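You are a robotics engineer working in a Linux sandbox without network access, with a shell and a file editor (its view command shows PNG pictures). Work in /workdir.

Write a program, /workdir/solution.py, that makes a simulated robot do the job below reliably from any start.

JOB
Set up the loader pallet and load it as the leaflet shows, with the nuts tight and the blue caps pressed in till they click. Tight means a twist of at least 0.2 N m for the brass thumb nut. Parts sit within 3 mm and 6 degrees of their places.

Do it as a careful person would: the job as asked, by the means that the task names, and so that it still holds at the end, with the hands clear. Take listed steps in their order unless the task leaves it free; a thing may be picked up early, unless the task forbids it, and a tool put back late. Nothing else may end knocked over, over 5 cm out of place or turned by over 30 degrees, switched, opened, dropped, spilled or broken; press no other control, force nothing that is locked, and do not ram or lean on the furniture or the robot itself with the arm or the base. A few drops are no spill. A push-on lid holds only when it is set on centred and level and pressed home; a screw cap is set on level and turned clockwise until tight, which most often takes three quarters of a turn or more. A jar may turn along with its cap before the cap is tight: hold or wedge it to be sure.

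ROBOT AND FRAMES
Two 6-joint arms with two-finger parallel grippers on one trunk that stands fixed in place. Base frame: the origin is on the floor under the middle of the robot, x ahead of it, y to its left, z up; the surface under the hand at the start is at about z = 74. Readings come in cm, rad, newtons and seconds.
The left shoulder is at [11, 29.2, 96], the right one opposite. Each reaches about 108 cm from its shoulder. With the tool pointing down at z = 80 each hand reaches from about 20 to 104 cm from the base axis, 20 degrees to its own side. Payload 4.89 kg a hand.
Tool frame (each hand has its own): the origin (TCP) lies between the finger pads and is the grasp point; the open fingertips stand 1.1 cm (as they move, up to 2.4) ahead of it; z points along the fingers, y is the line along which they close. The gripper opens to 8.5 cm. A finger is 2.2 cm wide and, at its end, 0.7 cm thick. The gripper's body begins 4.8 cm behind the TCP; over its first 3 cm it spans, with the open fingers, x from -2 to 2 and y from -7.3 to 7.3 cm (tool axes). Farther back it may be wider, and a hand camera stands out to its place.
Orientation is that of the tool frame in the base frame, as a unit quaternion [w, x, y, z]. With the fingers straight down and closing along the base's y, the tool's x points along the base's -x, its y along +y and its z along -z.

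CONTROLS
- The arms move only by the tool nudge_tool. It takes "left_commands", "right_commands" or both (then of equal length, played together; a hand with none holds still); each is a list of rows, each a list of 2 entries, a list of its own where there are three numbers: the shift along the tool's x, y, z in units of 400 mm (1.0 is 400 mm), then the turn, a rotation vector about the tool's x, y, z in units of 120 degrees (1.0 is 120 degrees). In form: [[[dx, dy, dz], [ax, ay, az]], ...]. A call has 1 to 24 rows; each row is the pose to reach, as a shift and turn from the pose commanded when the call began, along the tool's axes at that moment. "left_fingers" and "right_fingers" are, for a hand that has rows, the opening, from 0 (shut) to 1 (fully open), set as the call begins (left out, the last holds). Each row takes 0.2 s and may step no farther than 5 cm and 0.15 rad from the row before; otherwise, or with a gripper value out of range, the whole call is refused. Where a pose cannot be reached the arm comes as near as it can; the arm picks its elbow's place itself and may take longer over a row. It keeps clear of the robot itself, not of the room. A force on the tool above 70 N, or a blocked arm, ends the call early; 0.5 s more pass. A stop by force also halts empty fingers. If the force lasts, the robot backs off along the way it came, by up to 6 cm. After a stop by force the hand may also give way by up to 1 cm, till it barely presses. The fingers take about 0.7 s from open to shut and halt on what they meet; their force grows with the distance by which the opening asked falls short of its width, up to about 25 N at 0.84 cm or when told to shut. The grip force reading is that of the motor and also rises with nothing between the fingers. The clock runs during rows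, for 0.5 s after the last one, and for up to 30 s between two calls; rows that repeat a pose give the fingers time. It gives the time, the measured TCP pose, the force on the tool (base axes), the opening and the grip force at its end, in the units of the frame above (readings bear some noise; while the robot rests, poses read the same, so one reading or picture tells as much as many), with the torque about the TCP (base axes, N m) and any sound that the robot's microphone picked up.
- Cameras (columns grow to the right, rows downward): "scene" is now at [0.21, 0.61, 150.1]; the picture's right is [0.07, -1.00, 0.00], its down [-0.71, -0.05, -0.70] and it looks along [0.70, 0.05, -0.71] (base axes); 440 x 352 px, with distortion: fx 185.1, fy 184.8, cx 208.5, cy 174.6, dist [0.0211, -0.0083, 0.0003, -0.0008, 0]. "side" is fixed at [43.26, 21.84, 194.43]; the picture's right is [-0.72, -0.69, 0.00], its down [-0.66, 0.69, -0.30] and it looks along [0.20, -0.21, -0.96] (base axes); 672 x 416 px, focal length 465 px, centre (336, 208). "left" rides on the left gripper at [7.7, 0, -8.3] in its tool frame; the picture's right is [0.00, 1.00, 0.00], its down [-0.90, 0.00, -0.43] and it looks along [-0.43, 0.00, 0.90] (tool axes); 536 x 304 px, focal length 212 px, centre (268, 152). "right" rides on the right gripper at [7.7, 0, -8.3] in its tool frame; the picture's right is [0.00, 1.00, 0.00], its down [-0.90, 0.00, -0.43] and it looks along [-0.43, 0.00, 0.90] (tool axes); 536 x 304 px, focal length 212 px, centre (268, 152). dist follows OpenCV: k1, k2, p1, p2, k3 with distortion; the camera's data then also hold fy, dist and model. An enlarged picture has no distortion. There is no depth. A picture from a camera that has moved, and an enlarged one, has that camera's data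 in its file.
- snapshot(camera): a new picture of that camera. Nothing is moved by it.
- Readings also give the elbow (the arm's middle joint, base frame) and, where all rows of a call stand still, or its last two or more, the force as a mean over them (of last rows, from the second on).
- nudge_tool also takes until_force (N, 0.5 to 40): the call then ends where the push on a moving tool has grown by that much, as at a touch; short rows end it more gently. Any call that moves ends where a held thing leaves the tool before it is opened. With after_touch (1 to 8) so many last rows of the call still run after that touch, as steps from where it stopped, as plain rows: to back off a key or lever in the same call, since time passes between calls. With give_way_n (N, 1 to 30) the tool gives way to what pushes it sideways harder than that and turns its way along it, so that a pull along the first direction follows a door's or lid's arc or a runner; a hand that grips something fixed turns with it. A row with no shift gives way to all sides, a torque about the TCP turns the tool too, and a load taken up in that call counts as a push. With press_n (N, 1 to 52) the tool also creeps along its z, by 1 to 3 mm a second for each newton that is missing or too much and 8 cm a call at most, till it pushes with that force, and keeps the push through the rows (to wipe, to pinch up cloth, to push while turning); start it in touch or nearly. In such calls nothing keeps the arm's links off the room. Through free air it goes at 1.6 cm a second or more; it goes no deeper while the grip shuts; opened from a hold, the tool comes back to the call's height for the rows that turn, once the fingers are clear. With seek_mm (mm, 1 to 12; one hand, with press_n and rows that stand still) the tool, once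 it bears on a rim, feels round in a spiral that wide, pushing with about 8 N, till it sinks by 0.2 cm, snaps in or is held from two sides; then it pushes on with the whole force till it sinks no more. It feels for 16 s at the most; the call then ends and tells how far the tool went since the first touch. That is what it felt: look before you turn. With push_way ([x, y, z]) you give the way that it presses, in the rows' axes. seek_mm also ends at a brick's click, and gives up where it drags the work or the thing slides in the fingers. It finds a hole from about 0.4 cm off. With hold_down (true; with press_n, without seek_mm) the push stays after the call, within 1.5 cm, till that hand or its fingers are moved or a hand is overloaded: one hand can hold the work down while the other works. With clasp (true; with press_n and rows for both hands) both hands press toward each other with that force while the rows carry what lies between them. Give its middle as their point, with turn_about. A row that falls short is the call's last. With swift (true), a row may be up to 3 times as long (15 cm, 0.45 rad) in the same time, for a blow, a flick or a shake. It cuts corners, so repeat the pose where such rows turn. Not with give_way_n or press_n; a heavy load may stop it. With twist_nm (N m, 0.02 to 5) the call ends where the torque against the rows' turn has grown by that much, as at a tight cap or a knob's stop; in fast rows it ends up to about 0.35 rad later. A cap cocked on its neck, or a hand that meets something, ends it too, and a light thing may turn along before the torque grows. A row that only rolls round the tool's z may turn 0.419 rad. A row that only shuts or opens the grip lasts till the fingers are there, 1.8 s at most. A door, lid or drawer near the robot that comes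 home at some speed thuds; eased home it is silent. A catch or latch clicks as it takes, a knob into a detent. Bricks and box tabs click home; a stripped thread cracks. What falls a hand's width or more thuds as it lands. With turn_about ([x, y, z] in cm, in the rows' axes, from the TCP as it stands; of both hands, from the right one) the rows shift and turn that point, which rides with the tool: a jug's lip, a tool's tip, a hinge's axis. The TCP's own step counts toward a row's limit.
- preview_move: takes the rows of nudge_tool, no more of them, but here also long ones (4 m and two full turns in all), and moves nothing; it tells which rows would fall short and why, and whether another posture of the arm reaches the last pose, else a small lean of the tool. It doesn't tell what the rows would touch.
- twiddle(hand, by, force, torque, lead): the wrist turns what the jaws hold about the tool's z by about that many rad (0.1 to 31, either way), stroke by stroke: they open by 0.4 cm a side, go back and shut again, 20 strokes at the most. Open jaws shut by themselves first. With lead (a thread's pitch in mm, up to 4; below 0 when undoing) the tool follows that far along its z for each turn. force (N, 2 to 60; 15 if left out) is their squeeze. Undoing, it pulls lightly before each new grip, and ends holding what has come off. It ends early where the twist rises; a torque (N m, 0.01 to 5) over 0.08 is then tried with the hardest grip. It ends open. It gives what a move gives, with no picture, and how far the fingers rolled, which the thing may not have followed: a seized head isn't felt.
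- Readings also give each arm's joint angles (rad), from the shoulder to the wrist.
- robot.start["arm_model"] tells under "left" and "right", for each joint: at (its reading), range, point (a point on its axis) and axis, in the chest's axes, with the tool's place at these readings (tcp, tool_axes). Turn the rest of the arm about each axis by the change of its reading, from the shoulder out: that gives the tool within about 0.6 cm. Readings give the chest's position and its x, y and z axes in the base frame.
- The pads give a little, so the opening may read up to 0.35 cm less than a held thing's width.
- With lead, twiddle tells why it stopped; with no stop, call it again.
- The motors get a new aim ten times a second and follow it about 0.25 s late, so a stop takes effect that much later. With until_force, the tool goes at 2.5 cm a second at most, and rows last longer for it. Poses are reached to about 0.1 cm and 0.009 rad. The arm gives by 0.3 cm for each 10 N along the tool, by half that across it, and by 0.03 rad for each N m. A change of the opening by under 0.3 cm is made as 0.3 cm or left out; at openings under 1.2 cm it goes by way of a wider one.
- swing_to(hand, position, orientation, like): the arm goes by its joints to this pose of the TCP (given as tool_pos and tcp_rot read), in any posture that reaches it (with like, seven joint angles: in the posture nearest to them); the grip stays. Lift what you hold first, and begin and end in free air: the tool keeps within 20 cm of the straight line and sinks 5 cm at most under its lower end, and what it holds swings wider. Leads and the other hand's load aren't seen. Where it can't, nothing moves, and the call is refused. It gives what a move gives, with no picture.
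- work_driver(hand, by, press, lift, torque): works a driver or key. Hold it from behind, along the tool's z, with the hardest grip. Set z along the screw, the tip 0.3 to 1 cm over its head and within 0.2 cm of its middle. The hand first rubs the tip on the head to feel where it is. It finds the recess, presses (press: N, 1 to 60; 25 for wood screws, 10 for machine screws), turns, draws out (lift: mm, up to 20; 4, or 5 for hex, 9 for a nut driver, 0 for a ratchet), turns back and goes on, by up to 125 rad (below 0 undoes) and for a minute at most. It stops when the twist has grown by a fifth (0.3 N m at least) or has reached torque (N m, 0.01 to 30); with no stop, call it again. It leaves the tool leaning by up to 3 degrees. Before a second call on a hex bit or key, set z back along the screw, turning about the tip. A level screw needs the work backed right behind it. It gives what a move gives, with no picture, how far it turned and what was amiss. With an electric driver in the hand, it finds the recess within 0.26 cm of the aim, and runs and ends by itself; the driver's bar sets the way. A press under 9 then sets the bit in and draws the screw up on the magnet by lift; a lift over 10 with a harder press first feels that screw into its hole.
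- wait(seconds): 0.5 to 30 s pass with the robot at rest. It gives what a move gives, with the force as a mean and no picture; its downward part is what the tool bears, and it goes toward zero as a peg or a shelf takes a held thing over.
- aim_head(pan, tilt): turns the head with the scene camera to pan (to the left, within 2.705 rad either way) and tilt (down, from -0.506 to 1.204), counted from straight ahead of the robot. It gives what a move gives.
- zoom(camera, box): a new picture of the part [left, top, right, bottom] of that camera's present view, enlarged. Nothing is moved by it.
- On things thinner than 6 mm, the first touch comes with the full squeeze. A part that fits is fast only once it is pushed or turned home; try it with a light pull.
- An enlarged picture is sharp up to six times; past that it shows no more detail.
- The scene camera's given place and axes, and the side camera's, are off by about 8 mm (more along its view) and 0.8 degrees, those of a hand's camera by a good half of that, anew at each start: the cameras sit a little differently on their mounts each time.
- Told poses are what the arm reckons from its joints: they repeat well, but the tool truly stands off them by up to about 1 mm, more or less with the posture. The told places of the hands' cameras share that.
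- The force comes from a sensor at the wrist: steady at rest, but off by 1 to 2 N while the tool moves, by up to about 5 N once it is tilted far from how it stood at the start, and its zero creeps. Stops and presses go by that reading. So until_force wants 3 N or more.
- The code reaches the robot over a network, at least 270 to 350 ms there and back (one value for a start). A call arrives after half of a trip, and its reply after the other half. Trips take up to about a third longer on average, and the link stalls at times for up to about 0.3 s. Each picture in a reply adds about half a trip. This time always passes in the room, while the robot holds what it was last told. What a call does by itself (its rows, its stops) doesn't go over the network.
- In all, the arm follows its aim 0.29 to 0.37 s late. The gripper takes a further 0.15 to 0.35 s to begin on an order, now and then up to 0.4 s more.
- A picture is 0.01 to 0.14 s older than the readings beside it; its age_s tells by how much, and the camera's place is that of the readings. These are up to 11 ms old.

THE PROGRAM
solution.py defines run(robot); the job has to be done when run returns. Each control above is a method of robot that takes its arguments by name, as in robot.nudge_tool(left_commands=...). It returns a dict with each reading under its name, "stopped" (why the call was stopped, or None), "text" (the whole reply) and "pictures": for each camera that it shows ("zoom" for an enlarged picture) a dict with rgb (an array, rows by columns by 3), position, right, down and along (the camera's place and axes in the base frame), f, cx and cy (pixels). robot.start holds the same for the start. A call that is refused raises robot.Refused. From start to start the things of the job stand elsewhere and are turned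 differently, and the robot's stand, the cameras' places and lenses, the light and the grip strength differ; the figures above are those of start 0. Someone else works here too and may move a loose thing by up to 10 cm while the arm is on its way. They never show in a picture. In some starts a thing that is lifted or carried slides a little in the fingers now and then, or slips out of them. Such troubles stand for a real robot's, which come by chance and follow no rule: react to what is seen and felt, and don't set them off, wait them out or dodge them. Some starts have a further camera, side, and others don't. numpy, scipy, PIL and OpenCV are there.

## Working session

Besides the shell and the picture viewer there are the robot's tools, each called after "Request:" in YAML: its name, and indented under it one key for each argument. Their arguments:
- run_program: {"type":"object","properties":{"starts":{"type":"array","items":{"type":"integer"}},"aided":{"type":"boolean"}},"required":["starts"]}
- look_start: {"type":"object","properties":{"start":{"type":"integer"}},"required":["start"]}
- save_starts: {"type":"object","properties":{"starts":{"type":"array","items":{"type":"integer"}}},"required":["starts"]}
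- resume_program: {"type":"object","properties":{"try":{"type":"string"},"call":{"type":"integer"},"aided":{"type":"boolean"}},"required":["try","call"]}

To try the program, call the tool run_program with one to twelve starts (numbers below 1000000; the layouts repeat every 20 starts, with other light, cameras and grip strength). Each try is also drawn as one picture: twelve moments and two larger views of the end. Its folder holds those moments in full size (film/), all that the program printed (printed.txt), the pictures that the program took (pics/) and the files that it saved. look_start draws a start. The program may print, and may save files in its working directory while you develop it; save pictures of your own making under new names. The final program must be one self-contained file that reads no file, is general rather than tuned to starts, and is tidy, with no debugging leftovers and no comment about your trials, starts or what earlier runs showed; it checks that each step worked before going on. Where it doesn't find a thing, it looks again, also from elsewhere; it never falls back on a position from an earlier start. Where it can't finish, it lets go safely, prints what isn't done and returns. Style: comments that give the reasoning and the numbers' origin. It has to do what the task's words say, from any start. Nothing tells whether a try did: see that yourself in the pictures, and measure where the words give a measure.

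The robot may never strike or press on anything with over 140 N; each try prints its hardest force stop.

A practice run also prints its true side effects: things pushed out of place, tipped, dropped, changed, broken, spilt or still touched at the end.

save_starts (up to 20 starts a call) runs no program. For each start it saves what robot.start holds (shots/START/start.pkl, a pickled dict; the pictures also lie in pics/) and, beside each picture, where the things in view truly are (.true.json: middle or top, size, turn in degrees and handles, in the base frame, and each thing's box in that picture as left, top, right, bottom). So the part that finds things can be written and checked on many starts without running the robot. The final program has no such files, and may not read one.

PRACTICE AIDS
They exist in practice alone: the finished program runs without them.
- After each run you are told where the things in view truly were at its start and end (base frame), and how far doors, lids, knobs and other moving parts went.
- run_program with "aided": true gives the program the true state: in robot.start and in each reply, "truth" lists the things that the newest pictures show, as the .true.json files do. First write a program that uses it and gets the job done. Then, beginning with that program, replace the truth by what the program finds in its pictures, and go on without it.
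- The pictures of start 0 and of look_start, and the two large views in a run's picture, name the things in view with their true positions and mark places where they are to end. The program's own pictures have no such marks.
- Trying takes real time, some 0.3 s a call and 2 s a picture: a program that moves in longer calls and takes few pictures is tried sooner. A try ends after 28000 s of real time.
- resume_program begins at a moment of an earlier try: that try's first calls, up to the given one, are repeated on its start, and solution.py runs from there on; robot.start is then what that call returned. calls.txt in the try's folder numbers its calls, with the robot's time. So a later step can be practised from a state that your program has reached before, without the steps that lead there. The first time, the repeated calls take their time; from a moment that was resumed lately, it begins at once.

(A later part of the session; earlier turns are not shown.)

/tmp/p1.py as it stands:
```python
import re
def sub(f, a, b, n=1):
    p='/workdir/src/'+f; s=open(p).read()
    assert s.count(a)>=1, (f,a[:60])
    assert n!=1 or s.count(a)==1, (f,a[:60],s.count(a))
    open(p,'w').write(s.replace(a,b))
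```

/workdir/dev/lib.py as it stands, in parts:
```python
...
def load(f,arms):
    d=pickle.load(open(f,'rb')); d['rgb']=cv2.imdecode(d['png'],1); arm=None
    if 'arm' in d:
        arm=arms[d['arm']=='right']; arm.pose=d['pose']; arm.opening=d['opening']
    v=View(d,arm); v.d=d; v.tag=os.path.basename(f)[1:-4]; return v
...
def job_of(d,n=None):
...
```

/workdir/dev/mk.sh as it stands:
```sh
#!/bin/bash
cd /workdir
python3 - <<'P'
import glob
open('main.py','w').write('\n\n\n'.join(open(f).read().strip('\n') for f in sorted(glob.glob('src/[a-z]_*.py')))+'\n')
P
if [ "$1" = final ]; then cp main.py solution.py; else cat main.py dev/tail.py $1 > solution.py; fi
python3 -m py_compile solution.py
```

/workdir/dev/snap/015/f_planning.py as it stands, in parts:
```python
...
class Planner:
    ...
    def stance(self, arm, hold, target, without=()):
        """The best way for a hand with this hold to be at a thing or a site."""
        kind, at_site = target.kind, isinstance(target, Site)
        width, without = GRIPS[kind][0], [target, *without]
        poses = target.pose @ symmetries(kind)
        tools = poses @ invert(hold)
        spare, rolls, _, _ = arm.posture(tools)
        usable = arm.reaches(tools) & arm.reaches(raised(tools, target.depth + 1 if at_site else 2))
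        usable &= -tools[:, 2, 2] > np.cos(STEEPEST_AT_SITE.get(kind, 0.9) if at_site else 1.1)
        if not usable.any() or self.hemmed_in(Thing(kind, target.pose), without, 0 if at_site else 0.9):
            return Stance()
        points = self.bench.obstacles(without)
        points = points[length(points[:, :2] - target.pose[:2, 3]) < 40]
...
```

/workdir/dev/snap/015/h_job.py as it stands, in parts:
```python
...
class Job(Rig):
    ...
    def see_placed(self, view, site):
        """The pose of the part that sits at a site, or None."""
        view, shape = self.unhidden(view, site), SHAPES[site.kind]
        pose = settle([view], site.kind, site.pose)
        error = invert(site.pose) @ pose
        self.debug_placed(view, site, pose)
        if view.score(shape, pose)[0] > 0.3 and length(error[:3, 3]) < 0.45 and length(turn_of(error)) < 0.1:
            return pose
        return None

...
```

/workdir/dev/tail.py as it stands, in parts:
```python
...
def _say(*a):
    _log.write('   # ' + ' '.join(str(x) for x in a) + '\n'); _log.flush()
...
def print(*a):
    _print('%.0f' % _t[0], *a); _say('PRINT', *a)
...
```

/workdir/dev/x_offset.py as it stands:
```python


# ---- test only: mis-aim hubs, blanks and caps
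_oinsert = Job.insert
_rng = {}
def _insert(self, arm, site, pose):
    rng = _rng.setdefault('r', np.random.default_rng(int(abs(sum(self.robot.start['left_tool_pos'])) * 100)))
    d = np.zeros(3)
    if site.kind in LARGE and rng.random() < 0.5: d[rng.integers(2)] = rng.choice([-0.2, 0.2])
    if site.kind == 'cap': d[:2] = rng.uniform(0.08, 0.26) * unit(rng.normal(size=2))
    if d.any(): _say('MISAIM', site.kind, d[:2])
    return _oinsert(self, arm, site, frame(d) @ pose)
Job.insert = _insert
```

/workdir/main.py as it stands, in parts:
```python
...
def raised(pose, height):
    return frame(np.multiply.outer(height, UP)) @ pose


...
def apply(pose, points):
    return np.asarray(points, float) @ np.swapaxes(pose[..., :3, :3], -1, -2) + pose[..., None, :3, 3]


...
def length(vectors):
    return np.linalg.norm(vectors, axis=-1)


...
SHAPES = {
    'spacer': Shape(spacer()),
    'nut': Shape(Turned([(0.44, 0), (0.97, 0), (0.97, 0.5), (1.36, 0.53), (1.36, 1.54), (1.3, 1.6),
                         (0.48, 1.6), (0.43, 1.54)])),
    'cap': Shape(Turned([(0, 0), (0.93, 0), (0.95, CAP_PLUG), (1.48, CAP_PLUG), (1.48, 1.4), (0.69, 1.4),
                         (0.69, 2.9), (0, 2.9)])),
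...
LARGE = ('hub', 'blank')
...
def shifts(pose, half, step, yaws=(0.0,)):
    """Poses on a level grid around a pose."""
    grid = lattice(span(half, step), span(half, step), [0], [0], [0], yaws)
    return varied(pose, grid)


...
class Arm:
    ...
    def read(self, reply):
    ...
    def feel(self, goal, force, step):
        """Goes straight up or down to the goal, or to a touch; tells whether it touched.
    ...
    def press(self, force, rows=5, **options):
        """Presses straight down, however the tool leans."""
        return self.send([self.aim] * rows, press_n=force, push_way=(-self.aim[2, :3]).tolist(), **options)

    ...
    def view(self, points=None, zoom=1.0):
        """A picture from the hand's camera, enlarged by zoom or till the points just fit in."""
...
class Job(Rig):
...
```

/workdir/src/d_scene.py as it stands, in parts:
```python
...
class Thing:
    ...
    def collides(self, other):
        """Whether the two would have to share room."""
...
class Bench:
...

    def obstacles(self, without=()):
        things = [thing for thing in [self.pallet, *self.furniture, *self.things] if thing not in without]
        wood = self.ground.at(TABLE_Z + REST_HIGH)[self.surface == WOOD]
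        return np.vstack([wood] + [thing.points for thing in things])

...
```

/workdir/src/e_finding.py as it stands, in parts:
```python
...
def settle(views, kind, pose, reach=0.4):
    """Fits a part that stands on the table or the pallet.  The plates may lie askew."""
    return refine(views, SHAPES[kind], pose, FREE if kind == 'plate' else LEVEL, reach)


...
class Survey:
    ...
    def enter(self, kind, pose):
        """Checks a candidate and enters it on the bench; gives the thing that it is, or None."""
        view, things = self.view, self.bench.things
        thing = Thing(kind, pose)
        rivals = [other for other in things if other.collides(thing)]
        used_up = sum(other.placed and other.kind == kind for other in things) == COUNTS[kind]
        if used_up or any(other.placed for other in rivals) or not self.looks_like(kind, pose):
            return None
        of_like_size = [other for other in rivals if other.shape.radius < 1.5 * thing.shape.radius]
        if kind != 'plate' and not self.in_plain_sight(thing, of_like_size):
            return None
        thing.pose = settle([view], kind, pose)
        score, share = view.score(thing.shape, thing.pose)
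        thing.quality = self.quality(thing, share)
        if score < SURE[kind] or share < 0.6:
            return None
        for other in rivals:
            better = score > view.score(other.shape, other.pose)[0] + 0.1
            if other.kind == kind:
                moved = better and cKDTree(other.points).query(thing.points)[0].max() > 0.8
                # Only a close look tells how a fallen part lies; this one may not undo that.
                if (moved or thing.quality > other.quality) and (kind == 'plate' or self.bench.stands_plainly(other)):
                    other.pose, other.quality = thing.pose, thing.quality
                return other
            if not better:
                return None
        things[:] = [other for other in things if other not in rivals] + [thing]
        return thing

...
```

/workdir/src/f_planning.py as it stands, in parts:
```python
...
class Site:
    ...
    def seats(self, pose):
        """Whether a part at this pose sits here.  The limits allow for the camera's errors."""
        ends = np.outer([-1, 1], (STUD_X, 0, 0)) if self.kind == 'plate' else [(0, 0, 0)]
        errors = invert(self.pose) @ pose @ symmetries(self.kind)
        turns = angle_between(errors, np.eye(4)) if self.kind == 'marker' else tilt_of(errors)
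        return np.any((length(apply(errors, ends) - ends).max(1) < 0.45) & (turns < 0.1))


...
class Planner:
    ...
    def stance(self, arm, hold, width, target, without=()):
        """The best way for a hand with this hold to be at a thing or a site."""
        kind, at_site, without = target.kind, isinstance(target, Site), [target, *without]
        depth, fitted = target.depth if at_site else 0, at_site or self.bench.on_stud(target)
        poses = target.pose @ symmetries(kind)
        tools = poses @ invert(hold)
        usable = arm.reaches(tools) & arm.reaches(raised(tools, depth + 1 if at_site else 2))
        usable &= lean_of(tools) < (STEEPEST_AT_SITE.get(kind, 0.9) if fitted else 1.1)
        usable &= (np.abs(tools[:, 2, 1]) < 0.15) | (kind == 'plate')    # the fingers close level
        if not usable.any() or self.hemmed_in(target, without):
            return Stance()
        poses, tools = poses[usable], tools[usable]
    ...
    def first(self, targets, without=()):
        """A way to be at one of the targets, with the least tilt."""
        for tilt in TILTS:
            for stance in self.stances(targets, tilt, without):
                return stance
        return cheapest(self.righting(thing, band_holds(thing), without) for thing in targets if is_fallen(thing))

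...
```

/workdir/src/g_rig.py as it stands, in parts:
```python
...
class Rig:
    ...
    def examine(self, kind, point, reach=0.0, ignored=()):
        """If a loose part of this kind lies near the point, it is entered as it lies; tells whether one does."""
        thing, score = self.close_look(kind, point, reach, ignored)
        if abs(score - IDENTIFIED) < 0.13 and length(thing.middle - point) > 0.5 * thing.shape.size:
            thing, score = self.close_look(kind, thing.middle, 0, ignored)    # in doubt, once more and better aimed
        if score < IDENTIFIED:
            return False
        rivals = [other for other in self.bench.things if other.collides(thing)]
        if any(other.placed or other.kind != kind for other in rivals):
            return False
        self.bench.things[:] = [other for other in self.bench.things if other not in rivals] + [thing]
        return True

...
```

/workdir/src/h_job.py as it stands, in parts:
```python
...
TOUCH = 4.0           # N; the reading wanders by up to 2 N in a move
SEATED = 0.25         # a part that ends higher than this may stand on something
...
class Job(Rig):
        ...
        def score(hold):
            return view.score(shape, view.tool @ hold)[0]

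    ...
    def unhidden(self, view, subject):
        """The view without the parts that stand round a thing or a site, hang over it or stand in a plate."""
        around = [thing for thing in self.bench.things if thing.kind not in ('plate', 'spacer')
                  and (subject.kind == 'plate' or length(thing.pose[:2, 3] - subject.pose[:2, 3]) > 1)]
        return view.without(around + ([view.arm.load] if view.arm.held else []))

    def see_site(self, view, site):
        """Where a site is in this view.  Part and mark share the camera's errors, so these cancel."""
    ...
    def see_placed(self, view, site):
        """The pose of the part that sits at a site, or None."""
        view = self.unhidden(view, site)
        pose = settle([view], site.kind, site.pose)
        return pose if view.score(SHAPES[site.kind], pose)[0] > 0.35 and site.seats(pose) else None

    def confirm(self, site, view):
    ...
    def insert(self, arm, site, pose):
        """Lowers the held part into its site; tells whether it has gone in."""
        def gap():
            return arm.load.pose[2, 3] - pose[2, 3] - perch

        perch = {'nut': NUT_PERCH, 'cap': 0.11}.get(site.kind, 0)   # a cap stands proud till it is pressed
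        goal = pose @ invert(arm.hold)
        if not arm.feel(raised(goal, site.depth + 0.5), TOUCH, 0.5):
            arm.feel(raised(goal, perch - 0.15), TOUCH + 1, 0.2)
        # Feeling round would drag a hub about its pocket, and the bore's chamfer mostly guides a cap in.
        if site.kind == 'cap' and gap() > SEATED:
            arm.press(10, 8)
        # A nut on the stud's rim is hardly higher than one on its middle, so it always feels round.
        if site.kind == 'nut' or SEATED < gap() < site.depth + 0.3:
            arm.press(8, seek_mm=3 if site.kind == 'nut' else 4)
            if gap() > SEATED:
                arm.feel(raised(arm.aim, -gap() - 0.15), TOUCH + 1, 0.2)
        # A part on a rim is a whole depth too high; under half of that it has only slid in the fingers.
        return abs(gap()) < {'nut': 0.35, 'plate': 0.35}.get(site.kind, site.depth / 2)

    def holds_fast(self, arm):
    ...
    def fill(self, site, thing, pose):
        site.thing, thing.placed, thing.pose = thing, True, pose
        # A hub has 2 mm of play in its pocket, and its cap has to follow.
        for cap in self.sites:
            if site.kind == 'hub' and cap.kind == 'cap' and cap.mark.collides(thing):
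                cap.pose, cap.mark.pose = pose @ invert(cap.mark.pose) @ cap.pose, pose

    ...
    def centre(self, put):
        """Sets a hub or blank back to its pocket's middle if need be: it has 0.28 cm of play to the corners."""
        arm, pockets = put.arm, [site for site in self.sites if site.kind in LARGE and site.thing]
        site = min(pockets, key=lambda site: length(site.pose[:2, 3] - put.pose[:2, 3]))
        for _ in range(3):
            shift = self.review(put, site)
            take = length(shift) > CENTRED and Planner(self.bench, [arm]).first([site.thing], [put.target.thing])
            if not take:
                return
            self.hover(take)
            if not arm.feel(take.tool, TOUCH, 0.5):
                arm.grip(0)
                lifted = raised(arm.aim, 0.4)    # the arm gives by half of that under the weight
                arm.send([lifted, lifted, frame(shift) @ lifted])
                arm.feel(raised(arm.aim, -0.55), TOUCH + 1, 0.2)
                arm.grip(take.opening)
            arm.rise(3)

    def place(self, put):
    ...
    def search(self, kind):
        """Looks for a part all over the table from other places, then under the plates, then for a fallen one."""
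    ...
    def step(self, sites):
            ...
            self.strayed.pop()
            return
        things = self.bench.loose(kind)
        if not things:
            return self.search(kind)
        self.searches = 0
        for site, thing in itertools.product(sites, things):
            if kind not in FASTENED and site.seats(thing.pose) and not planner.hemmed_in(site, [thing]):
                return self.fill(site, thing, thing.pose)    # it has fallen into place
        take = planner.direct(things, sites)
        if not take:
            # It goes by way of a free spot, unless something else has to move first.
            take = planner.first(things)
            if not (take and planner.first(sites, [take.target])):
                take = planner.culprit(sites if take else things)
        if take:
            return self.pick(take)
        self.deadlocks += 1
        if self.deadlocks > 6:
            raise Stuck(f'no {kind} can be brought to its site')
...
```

```bash
cd /workdir; grep -n 'CAP_PLUG' src/d_scene.py | head -3; python3 - <<'P'
exec(open('/tmp/p1.py').read())
sub('h_job.py','''        # Feeling round would drag a hub about its pocket, and the bore's chamfer mostly guides a cap in.
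        if site.kind == 'cap' and gap() > SEATED:
            arm.press(10, 8)
        # A nut on the stud's rim is hardly higher than one on its middle, so it always feels round.
        if site.kind == 'nut' or SEATED < gap() < site.depth + 0.3:
            arm.press(8, seek_mm=3 if site.kind == 'nut' else 4)
            if gap() > SEATED:
                arm.feel(raised(arm.aim, -gap() - 0.15), TOUCH + 1, 0.2)
''','''        # A nut on the stud's rim is hardly higher than one on its middle, so it always feels round.
        # Inside a bore that would drag the hub about its pocket, so a cap does it only on the rim.
        least = {'nut': -np.inf, 'cap': site.depth - 0.35}.get(site.kind, SEATED)
        if least < gap() < site.depth + 0.3:
            arm.press(8, seek_mm=3 if site.kind == 'nut' else 4)
        if SEATED < gap() < site.depth:
            arm.feel(raised(arm.aim, -gap() - 0.15), TOUCH + 1, 0.2)
''')
P
grep -h 'INSERT' runs/02[12]_*/moves.txt | awk '{k=$3; n[k]++; g=$5; if (g>mx[k]) mx[k]=g; if (g<mn[k]) mn[k]=g} END {for (k in n) print k, n[k], mn[k], mx[k]}'; for s in 51 56 59; do grep -B4 -A1 'INSERT cap' runs/022_start$s/moves.txt | grep -e 'press<insert' -e "until_force': 5" | sed -e 's/stopped in row.*/STOP/' -e 's/roll.*lean/lean/' | cut -c1-260; done
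```

```text
spacer 80 -0.06 0.12
cap 60 -0.33 0.16
nut 80 -0.26 0.29
plate 40 -0.23 0.17
marker 20 -0.06 0.39
hub 60 -0.16 0.16
blank 60 -0.07 0.13
1051.7 r feel<insert<place rows 9 op None {'until_force': 5.0} -> [68.52, -4.14, 86.16] err [0.01, -0.02, 0.88] lean 0 F [0.5, 0.3, 0.7] Mz 0.00 w 1.37 STOP
1069.9 r press<insert<place rows 5 op None {'press_n': 8, 'seek_mm': 4} -> [68.27, -4.68, 85.41] err [-0.25, -0.54, -0.75] lean 1 F [6.3, 5.1, 7.9] Mz 0.04 w 1.37  the right tool went since the first touch: [-0.25, -0.53, 0.06]
1100.5 r feel<insert<place rows 9 op None {'until_force': 5.0} -> [68.47, -12.14, 85.34] err [0.03, -0.02, 0.11] lean 0 F [1.0, 0.0, 2.4] Mz 0.01 w 1.41  
1128.4 r feel<insert<place rows 9 op None {'until_force': 5.0} -> [68.53, 3.78, 85.32] err [-0.01, 0.01, 0.1] lean 0 F [0.9, 0.1, 2.5] Mz 0.02 w 1.41  
1203.1 r feel<insert<place rows 9 op None {'until_force': 5.0} -> [63.54, -13.93, 85.37] err [0.03, 0.03, 0.18] lean 0 F [-0.3, -0.4, 4.9] Mz 0.00 w 1.40  
1235.2 r feel<insert<place rows 9 op None {'until_force': 5.0} -> [63.49, -5.96, 86.09] err [0.06, -0.02, 1.0] lean 0 F [0.6, -0.8, 0.5] Mz 0.00 w 1.40 STOP
1253.2 r press<insert<place rows 5 op None {'press_n': 8, 'seek_mm': 4} -> [63.08, -6.34, 85.33] err [-0.41, -0.38, -0.76] lean 1 F [8.4, 3.3, 8.9] Mz 0.02 w 1.40  the right tool went since the first touch: [-0.39, -0.38, 0.09]
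1286.3 r feel<insert<place rows 9 op None {'until_force': 5.0} -> [63.41, -22.34, 85.51] err [0.05, -0.02, 0.19] lean 11 F [0.1, -0.4, 1.9] Mz -0.01 w 1.40 STOP
1042.9 r feel<insert<place rows 9 op None {'until_force': 5.0} -> [68.52, -11.92, 85.4] err [0.04, -0.06, 0.16] lean 0 F [-0.5, -0.4, 1.2] Mz 0.00 w 1.40 STOP
1070.3 r feel<insert<place rows 9 op None {'until_force': 5.0} -> [68.51, -3.9, 86.18] err [0.02, -0.02, 0.99] lean 0 F [-0.6, -0.4, 0.7] Mz 0.01 w 1.40 STOP
1088.4 r press<insert<place rows 5 op None {'press_n': 8, 'seek_mm': 4} -> [68.24, -3.86, 85.3] err [-0.27, 0.04, -0.88] lean 0 F [-3.4, -1.6, 8.9] Mz 0.01 w 1.40  the right tool went since the first touch: [-0.26, 0.05, -0.01]
1119.3 r feel<insert<place rows 9 op None {'until_force': 5.0} -> [68.5, 3.99, 85.43] err [-0.04, -0.02, 0.13] lean 0 F [-0.5, -0.7, 3.1] Mz 0.00 w 1.40  
```

```bash
cd /workdir; grep -n 'CAP_PLUG' src/*.py | head -3; python3 - <<'P'
exec(open('/tmp/p1.py').read())
sub('h_job.py','''        # A nut on the stud's rim is hardly higher than one on its middle, so it always feels round.
        # Inside a bore that would drag the hub about its pocket, so a cap does it only on the rim.
''','''        # Feeling round inside the bore would drag a hub about its pocket, so a cap first gets a straight
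        # push down the chamfer, and feels round only if it has stayed on the rim.
        if site.kind == 'cap' and gap() > SEATED:
            arm.press(10, 8)
        # A nut on the stud's rim is hardly higher than one on its middle, so it always feels round.
''')
sub('d_scene.py','''    def obstacles(self, without=()):''','''    def cap_at(self, pose):
        """As a list, the cap that has been pressed into a hub at this place.  It counts as part of the hub."""
        return [thing for thing in self.things
                if thing.kind == 'cap' and thing.placed and length(thing.pose[:2, 3] - pose[:2, 3]) < 1]

    def rivals(self, thing):
        """The known things that would have to share room with this one."""
        return [other for other in self.things if other.collides(thing) and other not in self.cap_at(thing.pose)]

    def obstacles(self, without=()):''')
sub('e_finding.py','''        rivals = [other for other in things if other.collides(thing)]
''','''        rivals = self.bench.rivals(thing)
''')
sub('g_rig.py','''        rivals = [other for other in self.bench.things if other.collides(thing)]
''','''        rivals = self.bench.rivals(thing)
''')
sub('f_planning.py','''        kind, at_site, without = target.kind, isinstance(target, Site), [target, *without]
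''','''        kind, at_site = target.kind, isinstance(target, Site)
        without = [target, *without, *self.bench.cap_at(target.pose)]
''')
sub('f_planning.py','''        """Whether a part at this pose sits here.  The limits allow for the camera's errors."""
''','''        """Whether a part at this pose sits here.  The limits allow for the camera's errors and a pocket's play."""
''')
sub('f_planning.py','''        return np.any((length(apply(errors, ends) - ends).max(1) < 0.45) & (turns < 0.1))
''','''        limit = 0.7 if self.kind in LARGE else 0.45
        return np.any((length(apply(errors, ends) - ends).max(1) < limit) & (turns < 0.1))
''')
sub('h_job.py','''        view = self.unhidden(view, site)
        pose = settle([view], site.kind, site.pose)
        return pose if view.score(SHAPES[site.kind], pose)[0] > 0.35 and site.seats(pose) else None
''','''        view, shape = self.unhidden(view, site), SHAPES[site.kind]
        guesses = site.pose, view.search(shape, shifts(site.pose, 0.45, 0.15), 0.2)[0]
        pose = max((settle([view], site.kind, guess) for guess in guesses), key=lambda pose: view.score(shape, pose)[0])
        return pose if view.score(shape, pose)[0] > 0.35 and site.seats(pose) else None
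''')
sub('h_job.py','''Planner(self.bench, [arm]).first([site.thing], [put.target.thing])''','''Planner(self.bench, [arm]).first([site.thing])''')
sub('h_job.py','''                return self.fill(site, thing, thing.pose)    # it has fallen into place
''','''                self.fill(site, thing, thing.pose)    # it has fallen into place
                put = kind in LARGE and planner.first([site], [thing])
                return self.centre(put) if put else None
''')
P
dev/mk.sh dev/x_offset.py; cd dev; cat > t42.py <<'P'
from lib import *
import sys
J=job_of('023_start48',87)
for f in sorted(glob.glob('../runs/023_start48/v08[78]*.pkl')):
    v=load(f,J.arms)
    for a in J.arms: a.held=None
    site=min([s for s in J.sites if s.kind=='hub'],key=lambda s:abs(s.pose[1,3]+8.9))
    J.bench.things+= [] 
    p=J.see_placed(v,site)
    print(f,site.pose[:3,3],None if p is None else (p[:3,3],J.unhidden(v,site).score(SHAPES['hub'],p)), (J.see_site(v,site))[:3,3])
P
python3 t42.py
```

```text
src/a_geometry.py:265:CAP_PLUG = 1.12                     # how far a clicked cap reaches into the hub
src/a_geometry.py:294:    'cap': Shape(Turned([(0, 0), (0.93, 0), (0.95, CAP_PLUG), (1.48, CAP_PLUG), (1.48, 1.4), (0.69, 1.4),
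src/f_planning.py:47:            + [Site('cap', at(x, ROW_Y, HUB_HIGH - CAP_PLUG), CAP_PLUG, Thing('hub', at(x, ROW_Y))) for x in POCKETS_X]
../runs/023_start48/v087_review.pkl [83.48 -8.86 75.18] (array([83.16, -9.12, 75.18]), (0.7250133692297436, np.float64(1.0))) [83.43 -9.05 75.18]
../runs/023_start48/v088_confirm.pkl [83.48 -8.86 75.18] (array([83.22, -9.16, 75.18]), (0.6746650894340198, np.float64(0.7602591792656588))) [83.48 -9.03 75.18]
```

```bash
cd /workdir/dev; cat > t43.py <<'P'
from lib import *
import sys,collections
pos=collections.defaultdict(list); neg=collections.defaultdict(list)
def best(J,v,site):
    v=J.unhidden(v,site); shape=SHAPES[site.kind]
    g=site.pose, v.search(shape, shifts(site.pose,0.45,0.15),0.2)[0]
    ps=[settle([v],site.kind,x) for x in g]; sc=[v.score(shape,p) for p in ps]
    k=int(np.argmax([s[0] for s in sc]))
    return sc[0][0],sc[k][0],sc[k][1],bool(site.seats(ps[k])),length((ps[k]-ps[0])[:3,3])
for d in sys.argv[1:]:
    states=sorted(int(x[-6:-3]) for x in glob.glob(f'../runs/{d}/state*.pk'))
    for f in sorted(glob.glob(f'../runs/{d}/v*_review.pkl')+glob.glob(f'../runs/{d}/v*_inspect.pkl')+glob.glob(f'../runs/{d}/v*_place.pkl')):
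        n=int(os.path.basename(f)[1:4])
        later=[s for s in states if s>n]
        J=job_of(d,later[0] if later else n); v=load(f,J.arms)
        if v.d['held']: continue
        for site in J.sites:
            if site.kind in ('nut','cap'): continue
            if site.kind=='spacer' and any(s.thing for s in J.sites if s.kind=='plate'): continue
            if v.score(SHAPES[site.kind],site.pose)[1]<0.7: continue
            if not site.thing and any(not s.thing for s in J.sites[:J.sites.index(site)] if s.kind!=site.kind and s.kind not in ('nut','cap','hub','blank')): continue
            r=best(J,v,site)
            (pos if site.thing else neg)[site.kind].append(r)
            if (site.thing and (r[1]<0.45 or not r[3] or r[4]>0.1)) or (not site.thing and r[1]>0.3): print(d,n,site.kind,bool(site.thing),np.round(r,2))
for name,D in (('pos',pos),('neg',neg)):
    for k,r in D.items():
        r=np.array(r,float); print(name,k,len(r),'old',r[:,0].min().round(2),r[:,0].max().round(2),'new',r[:,1].min().round(2),r[:,1].max().round(2))
P
(python3 t43.py 021_start4{0,1,2,3,4,5,6,7,8,9} > /tmp/o1 2>&1 & python3 t43.py 022_start5{0,1,2,3,4,5,6,7,8,9} > /tmp/o2 2>&1; wait); cat /tmp/o1 /tmp/o2
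```

```text
021_start40 179 marker False [0.78 0.78 1.   1.   0.  ]
021_start40 180 marker False [0.49 0.49 0.82 1.   0.  ]
021_start41 91 marker False [0.73 0.73 1.   1.   0.  ]
021_start42 56 marker False [0.29 0.35 0.76 1.   0.45]
021_start42 98 marker False [0.75 0.75 1.   1.   0.  ]
021_start43 97 marker False [0.7 0.7 1.  1.  0. ]
021_start44 61 marker False [0.28 0.31 0.78 1.   0.48]
021_start44 116 marker False [0.76 0.76 1.   1.   0.  ]
021_start45 101 marker False [0.79 0.79 1.   1.   0.  ]
021_start46 94 marker False [0.76 0.76 1.   1.   0.  ]
021_start47 85 marker False [0.26 0.32 0.76 1.   0.51]
021_start47 159 marker False [0.78 0.78 1.   1.   0.  ]
021_start48 93 marker False [0.68 0.68 1.   1.   0.  ]
021_start48 94 marker False [0.52 0.52 1.   1.   0.  ]
021_start49 56 marker False [0.3  0.3  0.77 1.   0.  ]
021_start49 92 marker False [0.77 0.77 1.   1.   0.  ]
pos spacer 40 old 0.64 0.78 new 0.64 0.78
pos plate 43 old 0.85 0.94 new 0.85 0.94
pos hub 60 old 0.63 0.86 new 0.63 0.87
pos blank 60 old 0.57 0.82 new 0.57 0.82
neg hub 18 old -0.04 0.09 new -0.02 0.17
neg blank 27 old -0.04 0.18 new 0.0 0.3
neg marker 20 old 0.04 0.79 new 0.13 0.79
neg plate 8 old -0.01 0.02 new 0.2 0.25
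022_start50 116 marker False [0.74 0.74 1.   1.   0.  ]
022_start51 93 marker False [0.73 0.73 1.   1.   0.  ]
022_start52 56 marker False [0.28 0.3  0.77 1.   0.46]
022_start52 93 marker False [0.73 0.73 1.   1.   0.  ]
022_start53 56 marker False [0.27 0.3  0.75 1.   0.45]
022_start53 97 marker False [0.76 0.76 1.   1.   0.  ]
022_start54 56 marker False [0.26 0.32 0.76 1.   0.45]
022_start54 93 marker False [0.79 0.79 1.   1.   0.  ]
022_start54 94 hub True [0.7  0.73 1.   1.   0.36]
022_start55 74 marker False [0.3  0.31 0.81 0.   0.45]
022_start55 152 marker False [0.72 0.72 1.   1.   0.  ]
022_start56 104 marker False [0.76 0.76 1.   1.   0.  ]
022_start57 56 marker False [0.32 0.32 0.8  1.   0.  ]
022_start57 130 marker False [0.76 0.76 1.   1.   0.  ]
022_start58 56 marker False [0.31 0.31 0.8  1.   0.  ]
022_start58 117 marker False [0.81 0.81 1.   1.   0.  ]
022_start59 56 marker False [0.31 0.33 0.76 1.   0.47]
022_start59 91 marker False [0.68 0.68 1.   1.   0.  ]
022_start59 92 marker False [0.53 0.53 1.   1.   0.  ]
pos spacer 40 old 0.67 0.79 new 0.67 0.79
pos plate 43 old 0.83 0.94 new 0.83 0.94
pos hub 60 old 0.63 0.87 new 0.63 0.87
pos blank 60 old 0.59 0.83 new 0.6 0.84
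neg plate 9 old 0.0 0.02 new 0.22 0.25
neg hub 16 old -0.06 0.08 new -0.0 0.23
neg blank 29 old -0.03 0.12 new 0.02 0.27
neg marker 20 old 0.06 0.81 new 0.11 0.81
```

```bash
cd /workdir; python3 - <<'P'
exec(open('/tmp/p1.py').read())
sub('h_job.py','''        view, shape = self.unhidden(view, site), SHAPES[site.kind]
        guesses = site.pose, view.search(shape, shifts(site.pose, 0.45, 0.15), 0.2)[0]
        pose = max((settle([view], site.kind, guess) for guess in guesses), key=lambda pose: view.score(shape, pose)[0])
        return pose if view.score(shape, pose)[0] > 0.35 and site.seats(pose) else None
''','''        view, shape, guesses = self.unhidden(view, site), SHAPES[site.kind], [site.pose]
        if site.kind in LARGE:    # it may stand anywhere in its pocket
            guesses.append(view.search(shape, shifts(site.pose, 0.45, 0.15), 0.2)[0])
        pose = max((settle([view], site.kind, guess) for guess in guesses), key=lambda fit: view.score(shape, fit)[0])
        return pose if view.score(shape, pose)[0] > 0.4 and site.seats(pose) else None
''')
P
cat > dev/x_lose.py <<'P'


# ---- test only: the confirmation of a capped hub and of a blank fails once each
_osee = Job.see_placed
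_left = {'hub': 2, 'blank': 2}
def _see(self, view, site):
    if _left.get(site.kind) and (site.kind == 'blank' or self.bench.cap_at(site.pose)):
        _left[site.kind] -= 1
        _say('FAKE LOST', site.kind)
        return None
    return _osee(self, view, site)
Job.see_placed = _see
P
cat dev/x_offset.py dev/x_lose.py > /tmp/both.py; dev/mk.sh /tmp/both.py; awk 'length>120' main.py | head; cp -r src dev/snap/025
```

```text
(no output)
```

Request:
run_program:
  starts: [48,56,53]
  aided: true

```text
start 48: the program ran to its end; ended at 1591 s after 621 calls; force stops 0; side effects: none; picture: runs/024_start48/film.png
truly, at the start (base frame, cm): plate spacer middle [93.7, -4.2, 74.8], turned -137.0 degrees; plate spacer middle [82.0, 40.9, 74.8], turned 76.0 degrees; plate spacer middle [86.7, 42.2, 74.8], turned -10.0 degrees; plate spacer middle [90.8, 38.4, 74.8], turned 160.0 degrees; pocket plate middle [63.4, 22.1, 76.0], turned -82.0 degrees; pocket plate middle [64.7, -19.3, 76.5], turned 46.0 degrees; cast blank middle [90.3, 10.2, 77.7], turned 107.0 degrees; finished hub middle [85.7, -32.1, 77.6], turned 22.0 degrees; cast blank middle [93.1, 23.7, 77.7], turned 46.0 degrees; finished hub middle [89.8, -43.9, 77.6], turned 124.0 degrees; cast blank middle [79.0, 12.9, 77.7], turned -105.0 degrees; finished hub middle [80.8, -61.0, 77.6], turned -50.0 degrees; yellow lot marker middle [94.5, -54.4, 76.9], turned 159.0 degrees; brass thumb nut middle [81.0, 36.4, 74.8], turned 33.0 degrees; brass thumb nut middle [54.0, -7.1, 74.8], turned 115.0 degrees; brass thumb nut middle [82.1, 22.7, 74.8], turned -159.0 degrees
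truly, at the end (base frame, cm): plate spacer middle [83.4, -22.8, 75.9], turned -152.0 degrees; plate spacer middle [74.6, -22.8, 75.9], turned 46.0 degrees; plate spacer middle [83.4, 4.8, 75.9], turned -10.0 degrees; plate spacer middle [74.6, 4.8, 75.9], turned 130.0 degrees; pocket plate middle [83.4, -9.0, 77.8], turned 90.0 degrees; pocket plate middle [74.6, -9.0, 77.8], turned 90.0 degrees; cast blank middle [74.7, -9.1, 78.9], turned 90.0 degrees; finished hub middle [83.3, -16.9, 78.8], turned 34.0 degrees; cast blank middle [74.8, -1.0, 78.9], turned 20.0 degrees; finished hub middle [83.5, -1.0, 78.8], turned 153.0 degrees; cast blank middle [74.7, -17.1, 78.9], turned -120.0 degrees; finished hub middle [83.5, -9.1, 78.8], turned -8.0 degrees; yellow lot marker middle [79.0, -26.8, 78.1], turned 90.0 degrees; brass thumb nut middle [74.6, 4.8, 78.0], turned 122.0 degrees; brass thumb nut middle [74.6, -22.8, 78.0], turned 85.0 degrees; brass thumb nut middle [83.4, 4.8, 78.0], turned -122.0 degrees
1223 a hub does not show at its site
1444 a blank does not show at its site
1591 done

start 56: the program ran to its end; ended at 1565 s after 614 calls; force stops 0; side effects: none; picture: runs/024_start56/film.png
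truly, at the start (base frame, cm): plate spacer middle [59.2, 9.8, 74.8], turned 72.0 degrees; plate spacer middle [69.7, 30.6, 74.8], turned 162.0 degrees; plate spacer middle [46.0, -10.4, 74.8], turned 32.0 degrees; plate spacer middle [62.3, 3.9, 74.8], turned 177.0 degrees; pocket plate middle [37.8, 9.7, 76.3], turned -86.0 degrees; pocket plate middle [56.6, -19.4, 76.3], turned 174.0 degrees; cast blank middle [72.1, -2.8, 77.7], turned 91.0 degrees; finished hub middle [70.8, -39.6, 77.6], turned -102.0 degrees; cast blank middle [60.7, 40.7, 77.7], turned 40.0 degrees; finished hub middle [64.3, -50.8, 77.6], turned 7.0 degrees; cast blank middle [52.3, 9.0, 77.7], turned 177.0 degrees; finished hub middle [52.7, -71.5, 77.6], turned -8.0 degrees; yellow lot marker middle [55.0, -39.5, 76.9], turned 172.0 degrees; brass thumb nut middle [52.6, 29.5, 74.8], turned -117.0 degrees; brass thumb nut middle [49.1, 19.8, 74.8], turned 98.0 degrees; brass thumb nut middle [78.2, 12.1, 74.8], turned 170.0 degrees
truly, at the end (base frame, cm): plate spacer middle [63.4, -0.2, 75.9], turned 72.0 degrees; plate spacer middle [54.6, -0.2, 75.9], turned 117.0 degrees; plate spacer middle [63.4, -27.8, 75.9], turned 2.0 degrees; plate spacer middle [54.6, -27.8, 75.9], turned 177.0 degrees; pocket plate middle [63.4, -14.1, 77.8], turned -90.0 degrees; pocket plate middle [54.6, -14.0, 77.8], turned -90.0 degrees; cast blank middle [54.5, -22.0, 78.9], turned 76.0 degrees; finished hub middle [63.5, -22.1, 78.8], turned -114.0 degrees; cast blank middle [54.6, -5.9, 78.9], turned -5.0 degrees; finished hub middle [63.4, -6.0, 78.8], turned 59.0 degrees; cast blank middle [54.5, -13.9, 78.9], turned 160.0 degrees; finished hub middle [63.5, -14.1, 78.8], turned 49.0 degrees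; yellow lot marker middle [59.0, -31.9, 78.1], turned -91.0 degrees; brass thumb nut middle [54.6, -27.8, 78.0], turned -109.0 degrees; brass thumb nut middle [63.4, -27.8, 78.0], turned 31.0 degrees; brass thumb nut middle [54.6, -0.2, 78.0], turned -118.0 degrees
1074 a hub did not go in
1179 a hub does not show at its site
1344 a blank does not show at its site
1466 a blank has left the fingers
1565 done

start 53: the program ran to its end; ended at 1869 s after 690 calls; force stops 0; side effects: none; picture: runs/024_start53/film.png
truly, at the start (base frame, cm): plate spacer middle [79.7, 50.7, 74.8], turned -75.0 degrees; plate spacer middle [52.8, 40.7, 74.8], turned -146.0 degrees; plate spacer middle [89.9, 23.0, 74.8], turned 55.0 degrees; plate spacer middle [93.3, 34.7, 74.8], turned -29.0 degrees; pocket plate middle [50.9, 19.5, 76.5], turned -93.0 degrees; pocket plate middle [51.3, -14.5, 76.5], turned 74.0 degrees; cast blank middle [75.6, 20.5, 77.7], turned -148.0 degrees; finished hub middle [81.7, -24.5, 77.6], turned -79.0 degrees; cast blank middle [78.1, 32.1, 77.7], turned -166.0 degrees; finished hub middle [68.2, -28.8, 77.6], turned -91.0 degrees; cast blank middle [64.3, 49.7, 77.7], turned -29.0 degrees; finished hub middle [71.2, -57.3, 77.6], turned 18.0 degrees; yellow lot marker middle [78.2, -34.6, 76.9], turned 72.0 degrees; brass thumb nut middle [61.8, 21.9, 74.8], turned -99.0 degrees; brass thumb nut middle [48.0, 39.5, 74.8], turned 77.0 degrees; brass thumb nut middle [69.5, 34.8, 74.8], turned 68.0 degrees
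truly, at the end (base frame, cm): plate spacer middle [73.4, 14.8, 75.9], turned -164.0 degrees; plate spacer middle [64.6, -12.8, 75.9], turned 151.0 degrees; plate spacer middle [64.6, 14.8, 75.9], turned 72.0 degrees; plate spacer middle [73.4, -12.8, 75.9], turned -45.0 degrees; pocket plate middle [73.4, 1.1, 77.8], turned -90.0 degrees; pocket plate middle [64.6, 1.1, 77.8], turned 90.0 degrees; cast blank middle [64.6, 9.2, 78.9], turned 19.0 degrees; finished hub middle [73.6, -6.8, 78.8], turned -62.0 degrees; cast blank middle [64.6, 1.0, 78.9], turned 166.0 degrees; finished hub middle [73.6, 9.0, 78.8], turned -58.0 degrees; cast blank middle [64.7, -6.9, 78.9], turned -86.0 degrees; finished hub middle [73.5, 1.1, 78.8], turned 65.0 degrees; yellow lot marker middle [69.0, -16.9, 78.1], turned 90.0 degrees; brass thumb nut middle [64.6, -12.8, 78.0], turned -6.0 degrees; brass thumb nut middle [64.6, 14.8, 78.0], turned 31.0 degrees; brass thumb nut middle [73.4, 14.8, 78.0], turned 46.0 degrees
453 a nut did not go in
455 a nut has left the fingers
1105 a nut has left the fingers
1498 a hub does not show at its site
1663 there is no room to put down a blank
1687 a blank does not show at its site
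1764 a blank was missed by the fingers
1869 done
```

```bash
cd /workdir; for s in 53 48 56; do echo == $s; grep -e SHIFT -e MISAIM -e PRINT -e FAKE -e 'PLACED.*plate' runs/024_start$s/moves.txt; done; ls runs/024_start53 | grep -v -e pkl -e '\.pk'; ls runs/024_start53/film | head -30
```

```text
== 53
   # PLACED 053_review plate [-0.08 -0.02 -0.01  0.26 -0.08  0.03] [0.86 0.95]
   # PLACED 056_review plate [ 0.01 -0.03  0.05  0.23 -0.13  0.12] [0.89 0.99]
   # PRINT a nut did not go in
   # PRINT a nut has left the fingers
   # PRINT a nut has left the fingers
   # SHIFT hub [73.4 -6.9] [-0.03 -0.02] 
   # SHIFT hub [73.4  1.1] [-0.12 -0.01] 
   # MISAIM hub [-0.2  0. ]
   # SHIFT hub [73.4  9.1] [ 0.21 -0.1 ] CENTRING
   # SHIFT hub [73.4  9.1] [-0.07  0.06] 
   # MISAIM cap [0.03 0.18]
   # FAKE LOST hub
   # FAKE LOST hub
   # PRINT a hub does not show at its site
   # SHIFT hub [73.4 -6.9] [-0.14 -0.09] 
   # MISAIM cap [-0.19  0.04]
   # SHIFT cap [73.4  1.1] [-0.06 -0.06] 
   # MISAIM cap [ 0.07 -0.05]
   # SHIFT cap [73.4  9.1] [-0.14  0.01] 
   # PRINT there is no room to put down a blank
   # FAKE LOST blank
   # FAKE LOST blank
   # PRINT a blank does not show at its site
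   # SHIFT blank [64.6  9.1] [-0.04 -0.14] 
   # SHIFT blank [64.6  1.1] [-0.01  0.04] 
   # PRINT a blank was missed by the fingers
   # SHIFT blank [64.6 -6.9] [-0.11 -0.01] 
   # PLACED 158_inspect plate [ 0.05  0.04 -0.05  0.25  0.29  0.01] [0.91 0.49]
   # PLACED 158_inspect plate [-0.04  0.05 -0.08  0.22  0.61  0.04] [0.93 0.51]
   # PRINT done
== 48
   # PLACED 053_review plate [-0.01 -0.16 -0.12  0.02 -0.27 -0.17] [0.89 0.99]
   # PLACED 056_review plate [-0.03 -0.07 -0.03  0.01  0.22 -0.11] [0.89 1.  ]
   # MISAIM hub [0.2 0. ]
   # SHIFT hub [ 83.5 -16.8] [-0.23 -0.06] CENTRING
   # SHIFT hub [ 83.5 -16.8] [0.02 0.01] 
   # MISAIM hub [0.2 0. ]
   # SHIFT hub [83.5 -0.8] [-0.27 -0.  ] CENTRING
   # SHIFT hub [83.5 -0.8] [-0.06  0.  ] 
   # MISAIM hub [0.  0.2]
   # SHIFT hub [83.5 -8.8] [-0.07 -0.11] 
   # MISAIM cap [0.07 0.16]
   # FAKE LOST hub
   # FAKE LOST hub
   # PRINT a hub does not show at its site
   # SHIFT hub [83.5 -8.8] [-0.14 -0.16] CENTRING
   # SHIFT hub [83.5 -8.8] [-0.12  0.06] 
   # MISAIM cap [-0.15  0.17]
   # SHIFT cap [ 83.5 -16.8] [ 0.1 -0.1] 
   # MISAIM cap [ 0.18 -0.03]
   # SHIFT cap [83.5 -0.8] [-0.2  -0.05] CENTRING
   # SHIFT cap [83.5 -0.8] [-0.06  0.02] 
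   # MISAIM blank [0.2 0. ]
   # FAKE LOST blank
   # FAKE LOST blank
   # PRINT a blank does not show at its site
   # SHIFT blank [74.7 -0.9] [-0.16  0.05] 
   # SHIFT blank [74.7 -8.9] [-0.04  0.16] 
   # SHIFT blank [ 74.7 -16.9] [-0.07  0.12] 
   # PLACED 117_inspect plate [-0.05 -0.2  -0.08  0.06  0.19 -0.32] [0.94 0.5 ]
   # PLACED 117_inspect plate [-0.02 -0.16 -0.13 -0.07  0.15 -0.26] [0.94 0.5 ]
   # PRINT done
== 56
   # PLACED 053_review plate [-0.07  0.17 -0.06  0.26  0.16  0.27] [0.89 0.96]
   # PLACED 056_review plate [ 0.    0.02 -0.08  0.22  0.21  0.23] [0.87 0.97]
   # SHIFT hub [ 63.4 -14. ] [0.01 0.07] 
   # PRINT a hub did not go in
   # MISAIM hub [0.  0.2]
   # SHIFT hub [63.4 -6. ] [ 0.11 -0.16] CENTRING
   # SHIFT hub [63.4 -6. ] [-0.    0.11] 
   # SHIFT hub [ 63.4 -22. ] [-0.06 -0.03] 
   # MISAIM cap [-0.05  0.23]
   # FAKE LOST hub
   # FAKE LOST hub
   # PRINT a hub does not show at its site
   # SHIFT hub [63.4 -6. ] [ 0.   -0.13] 
   # MISAIM cap [ 0.04 -0.09]
   # SHIFT cap [ 63.4 -22. ] [-0.12  0.  ] 
   # MISAIM cap [-0.08 -0.14]
   # SHIFT cap [ 63.4 -14. ] [0.02 0.19] CENTRING
   # SHIFT cap [ 63.4 -14. ] [-0.04 -0.01] 
   # MISAIM blank [0.  0.2]
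   # FAKE LOST blank
   # FAKE LOST blank
   # PRINT a blank does not show at its site
   # SHIFT blank [ 54.6 -22. ] [ 0.02 -0.18] CENTRING
   # SHIFT blank [ 54.6 -22. ] [0.01 0.05] 
   # MISAIM blank [0.2 0. ]
   # SHIFT blank [54.6 -6. ] [-0.19  0.03] CENTRING
   # SHIFT blank [54.6 -6. ] [-0.05 -0.01] 
   # PRINT a blank has left the fingers
   # SHIFT blank [ 54.6 -14. ] [-0.01 -0.03] 
   # PLACED 119_inspect plate [-0.04  0.06 -0.21  0.36  0.49  0.2 ] [0.93 0.49]
   # PLACED 119_inspect plate [-0.12  0.17 -0.17 -0.02  0.6   0.27] [0.93 0.5 ]
   # PRINT done
calls.txt
film
film.png
moves.txt
pics
printed.txt
solution.py
00_0s.png
01_58s.png
02_127s.png
03_201s.png
04_294s.png
05_419s.png
06_663s.png
07_909s.png
08_1131s.png
09_1328s.png
10_1640s.png
11_1869s.png
```

```bash
cd /workdir; n=$(grep -n 'PRINT a hub did not go in' runs/024_start56/moves.txt | cut -d: -f1); sed -n "$((n-12)),$((n+12))p" runs/024_start56/moves.txt | cut -c1-300; echo; n=$(grep -n 'PRINT there is no room' runs/024_start53/moves.txt | cut -d: -f1); sed -n "$((n-12)),$((n+8))p" runs/024_start53/moves.txt | cut -c1-300
```

```text
   # STEP hub view 68 cpu 140
   # PICK hub right cost 0.00 [ 64.3  -50.71  74.  ] tilt 0 dir -56 lean 0 width 3.2 bbbccchhm
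1055.7 r follow<travel<hover rows 9 op 5.0  -> [64.39, -50.78, 88.87] err [0.09, -0.07, 0.03] roll 0.93 lean 0 F [0.9, -1.1, 0.7] Mz -0.01 w 5.05  
1062.3 r feel<pick<step rows 17 op None {'until_force': 4.0} -> [64.39, -50.75, 80.88] err [0.07, 0.06, 0.04] roll 0.89 lean 0 F [0.5, 0.0, 1.2] Mz 0.00 w 5.05  
1064.4 r grip<pick<step rows 2 op 0  -> [64.37, -50.73, 80.88] err [0.05, 0.08, 0.04] roll 0.89 lean 0 F [0.4, 0.5, 1.4] Mz 0.01 w 3.21  
1066.1 r follow<rise<pick rows 3 op None  -> [64.37, -50.75, 83.84] err [0.05, 0.06, 0.0] roll 0.89 lean 0 F [1.0, -0.8, -6.3] Mz -0.03 w 3.21  
   # STEP hub view 69 cpu 142
1069.5 r follow<travel<hover rows 11 op None  -> [63.44, -21.95, 91.03] err [0.06, 0.03, 0.02] roll 0.93 lean 0 F [0.4, -0.1, -6.7] Mz -0.01 w 3.21  
   # HOLD 069_place hub [ 0.   -0.03  0.   -0.   -0.   -0.  ] [0.7  0.74]
   # SITE 069_place plate [ 0.02  0.07 -0.    0.    0.    0.13] 
1074.0 r feel<insert<place rows 13 op None {'until_force': 4.0} -> [63.5, -21.89, 87.7] err [0.12, 0.01, 3.09] roll 0.93 lean 0 F [0.8, -0.2, -6.5] Mz -0.02 w 3.21 stopped in row 9 (right hand): the force on the tool changed by as much as was asked; the commanded pose now l 
   # INSERT hub gap 5.59 False xy [ 0.11 -0.01]
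   # PRINT a hub did not go in
   # STEP hub view 70 cpu 143
1076.4 r follow<travel<hover rows 6 op None  -> [63.22, -5.94, 91.01] err [-0.17, 0.03, -0.0] roll 0.95 lean 1 F [0.6, -0.6, -5.9] Mz -0.01 w 3.16  
   # HOLD 070_place hub [-0.03  0.    0.88 -0.14 -0.25  0.  ] [0.19 0.8 ]
   # SITE 070_place plate [-0.01  0.12 -0.   -0.    0.    0.05] 
   # MISAIM hub [0.  0.2]
1081.8 r feel<insert<place rows 12 op None {'until_force': 4.0} -> [63.34, -5.71, 85.49] err [-0.02, -0.04, -0.01] roll 0.94 lean 0 F [0.8, -0.2, -6.0] Mz 0.00 w 3.16  
1085.6 r feel<insert<place rows 14 op None {'until_force': 5.0} -> [63.31, -5.75, 82.92] err [-0.05, -0.08, 0.07] roll 0.94 lean 0 F [0.6, -1.0, -3.8] Mz 0.00 w 3.16  
   # INSERT hub gap -0.08 True xy [-0.1  -0.07]
1087.5 r grip<let_go<place rows 2 op 4.96  -> [63.31, -5.75, 82.82] err [-0.05, -0.08, -0.03] roll 0.94 lean 1 F [0.6, -0.2, 1.1] Mz 0.00 w 4.97  
1089.1 r follow<rise<place rows 3 op None  -> [63.3, -5.76, 85.87] err [-0.06, -0.09, 0.02] roll 0.94 lean 1 F [0.2, -0.7, 0.4] Mz -0.04 w 4.97  
1091.0 r follow<travel<review rows 4 op None  -> [63.35, -6.01, 90.99] err [-0.03, -0.02, -0.01] roll 0.94 lean 0 F [0.7, -0.1, 0.2] Mz -0.04 w 4.97  
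   # PLACED 071_review hub [-0.11  0.2  -0.    0.    0.    3.07] [0.81 0.99]

1633.2 l follow<travel<hover rows 12 op 5.1  -> [75.45, 20.43, 88.73] err [-0.07, -0.01, -0.2] roll -0.69 lean 0 F [-0.1, 0.1, 0.0] Mz 0.00 w 5.08  
1640.5 l feel<pick<step rows 16 op None {'until_force': 4.0} -> [75.57, 20.54, 80.9] err [0.07, 0.01, -0.03] roll -0.67 lean 0 F [0.3, 0.0, 0.5] Mz -0.01 w 5.08  
1642.3 l grip<pick<step rows 2 op 0  -> [75.57, 20.53, 80.92] err [0.07, -0.0, -0.01] roll -0.67 lean 0 F [-0.3, -0.4, 0.8] Mz -0.01 w 3.29  
1644.0 l follow<rise<pick rows 3 op None  -> [75.57, 20.6, 83.89] err [0.07, 0.07, -0.04] roll -0.67 lean 0 F [0.2, 0.0, -6.7] Mz -0.01 w 3.29  
   # STEP blank view 134 cpu 295
1647.2 l follow<travel<hover rows 10 op None  -> [64.66, 0.99, 92.66] err [0.02, -0.02, -0.04] roll -0.62 lean 0 F [0.4, 0.5, -6.8] Mz 0.00 w 3.29  
   # HOLD 134_place blank [   0.8     0.02    8.19   -0.01 -168.84    0.13] [0.24 0.43]
   # STEP blank view 135 cpu 296
   # REST blank ('[64.52 28.48 81.45] tilt 169 dir -40', 'lean 0 cost 0.09') cpu 6
1659.2 l follow<travel<hover rows 14 op None  -> [64.87, 14.05, 94.65] err [0.06, 0.04, 0.01] roll 0.87 lean 0 F [0.5, -0.1, -6.9] Mz -0.01 w 3.29  
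1662.9 l follow<travel<hover rows 13 op None  -> [65.0, 28.12, 94.7] err [0.02, 0.02, 0.06] roll 2.45 lean 0 F [0.4, -0.1, -7.3] Mz -0.01 w 3.29  
   # HOLD 135_set_aside blank [ -0.87   0.01   9.01   0.01 169.05   0.06] [0.52 0.68]
   # PRINT there is no room to put down a blank
   # STEP blank view 136 cpu 305
1669.0 l follow<travel<hover rows 5 op None  -> [64.65, 9.06, 93.44] err [0.02, -0.0, -0.07] roll 2.41 lean 0 F [0.9, 0.6, -6.8] Mz -0.02 w 3.29  
   # HOLD 136_place blank [ 0.  0. -0. -0.  0.  0.] [0.65 0.66]
   # SITE 136_place plate [-0.08 -0.03 -0.   -0.   -0.    0.06] 
1675.2 l feel<insert<place rows 17 op None {'until_force': 4.0} -> [64.63, 9.13, 85.35] err [0.07, 0.1, 0.02] roll 2.41 lean 1 F [0.6, 0.0, -6.5] Mz -0.01 w 3.29  
1679.1 l feel<insert<place rows 14 op None {'until_force': 5.0} -> [64.63, 9.14, 82.82] err [0.07, 0.11, 0.14] roll 2.41 lean 1 F [0.0, 0.4, -3.2] Mz -0.01 w 3.29  
   # INSERT blank gap -0.01 True xy [0.05 0.16]
1680.9 l grip<let_go<place rows 2 op 5.09  -> [64.64, 9.14, 82.71] err [0.08, 0.11, 0.03] roll 2.41 lean 0 F [0.3, -0.1, 0.7] Mz -0.01 w 5.08  
```

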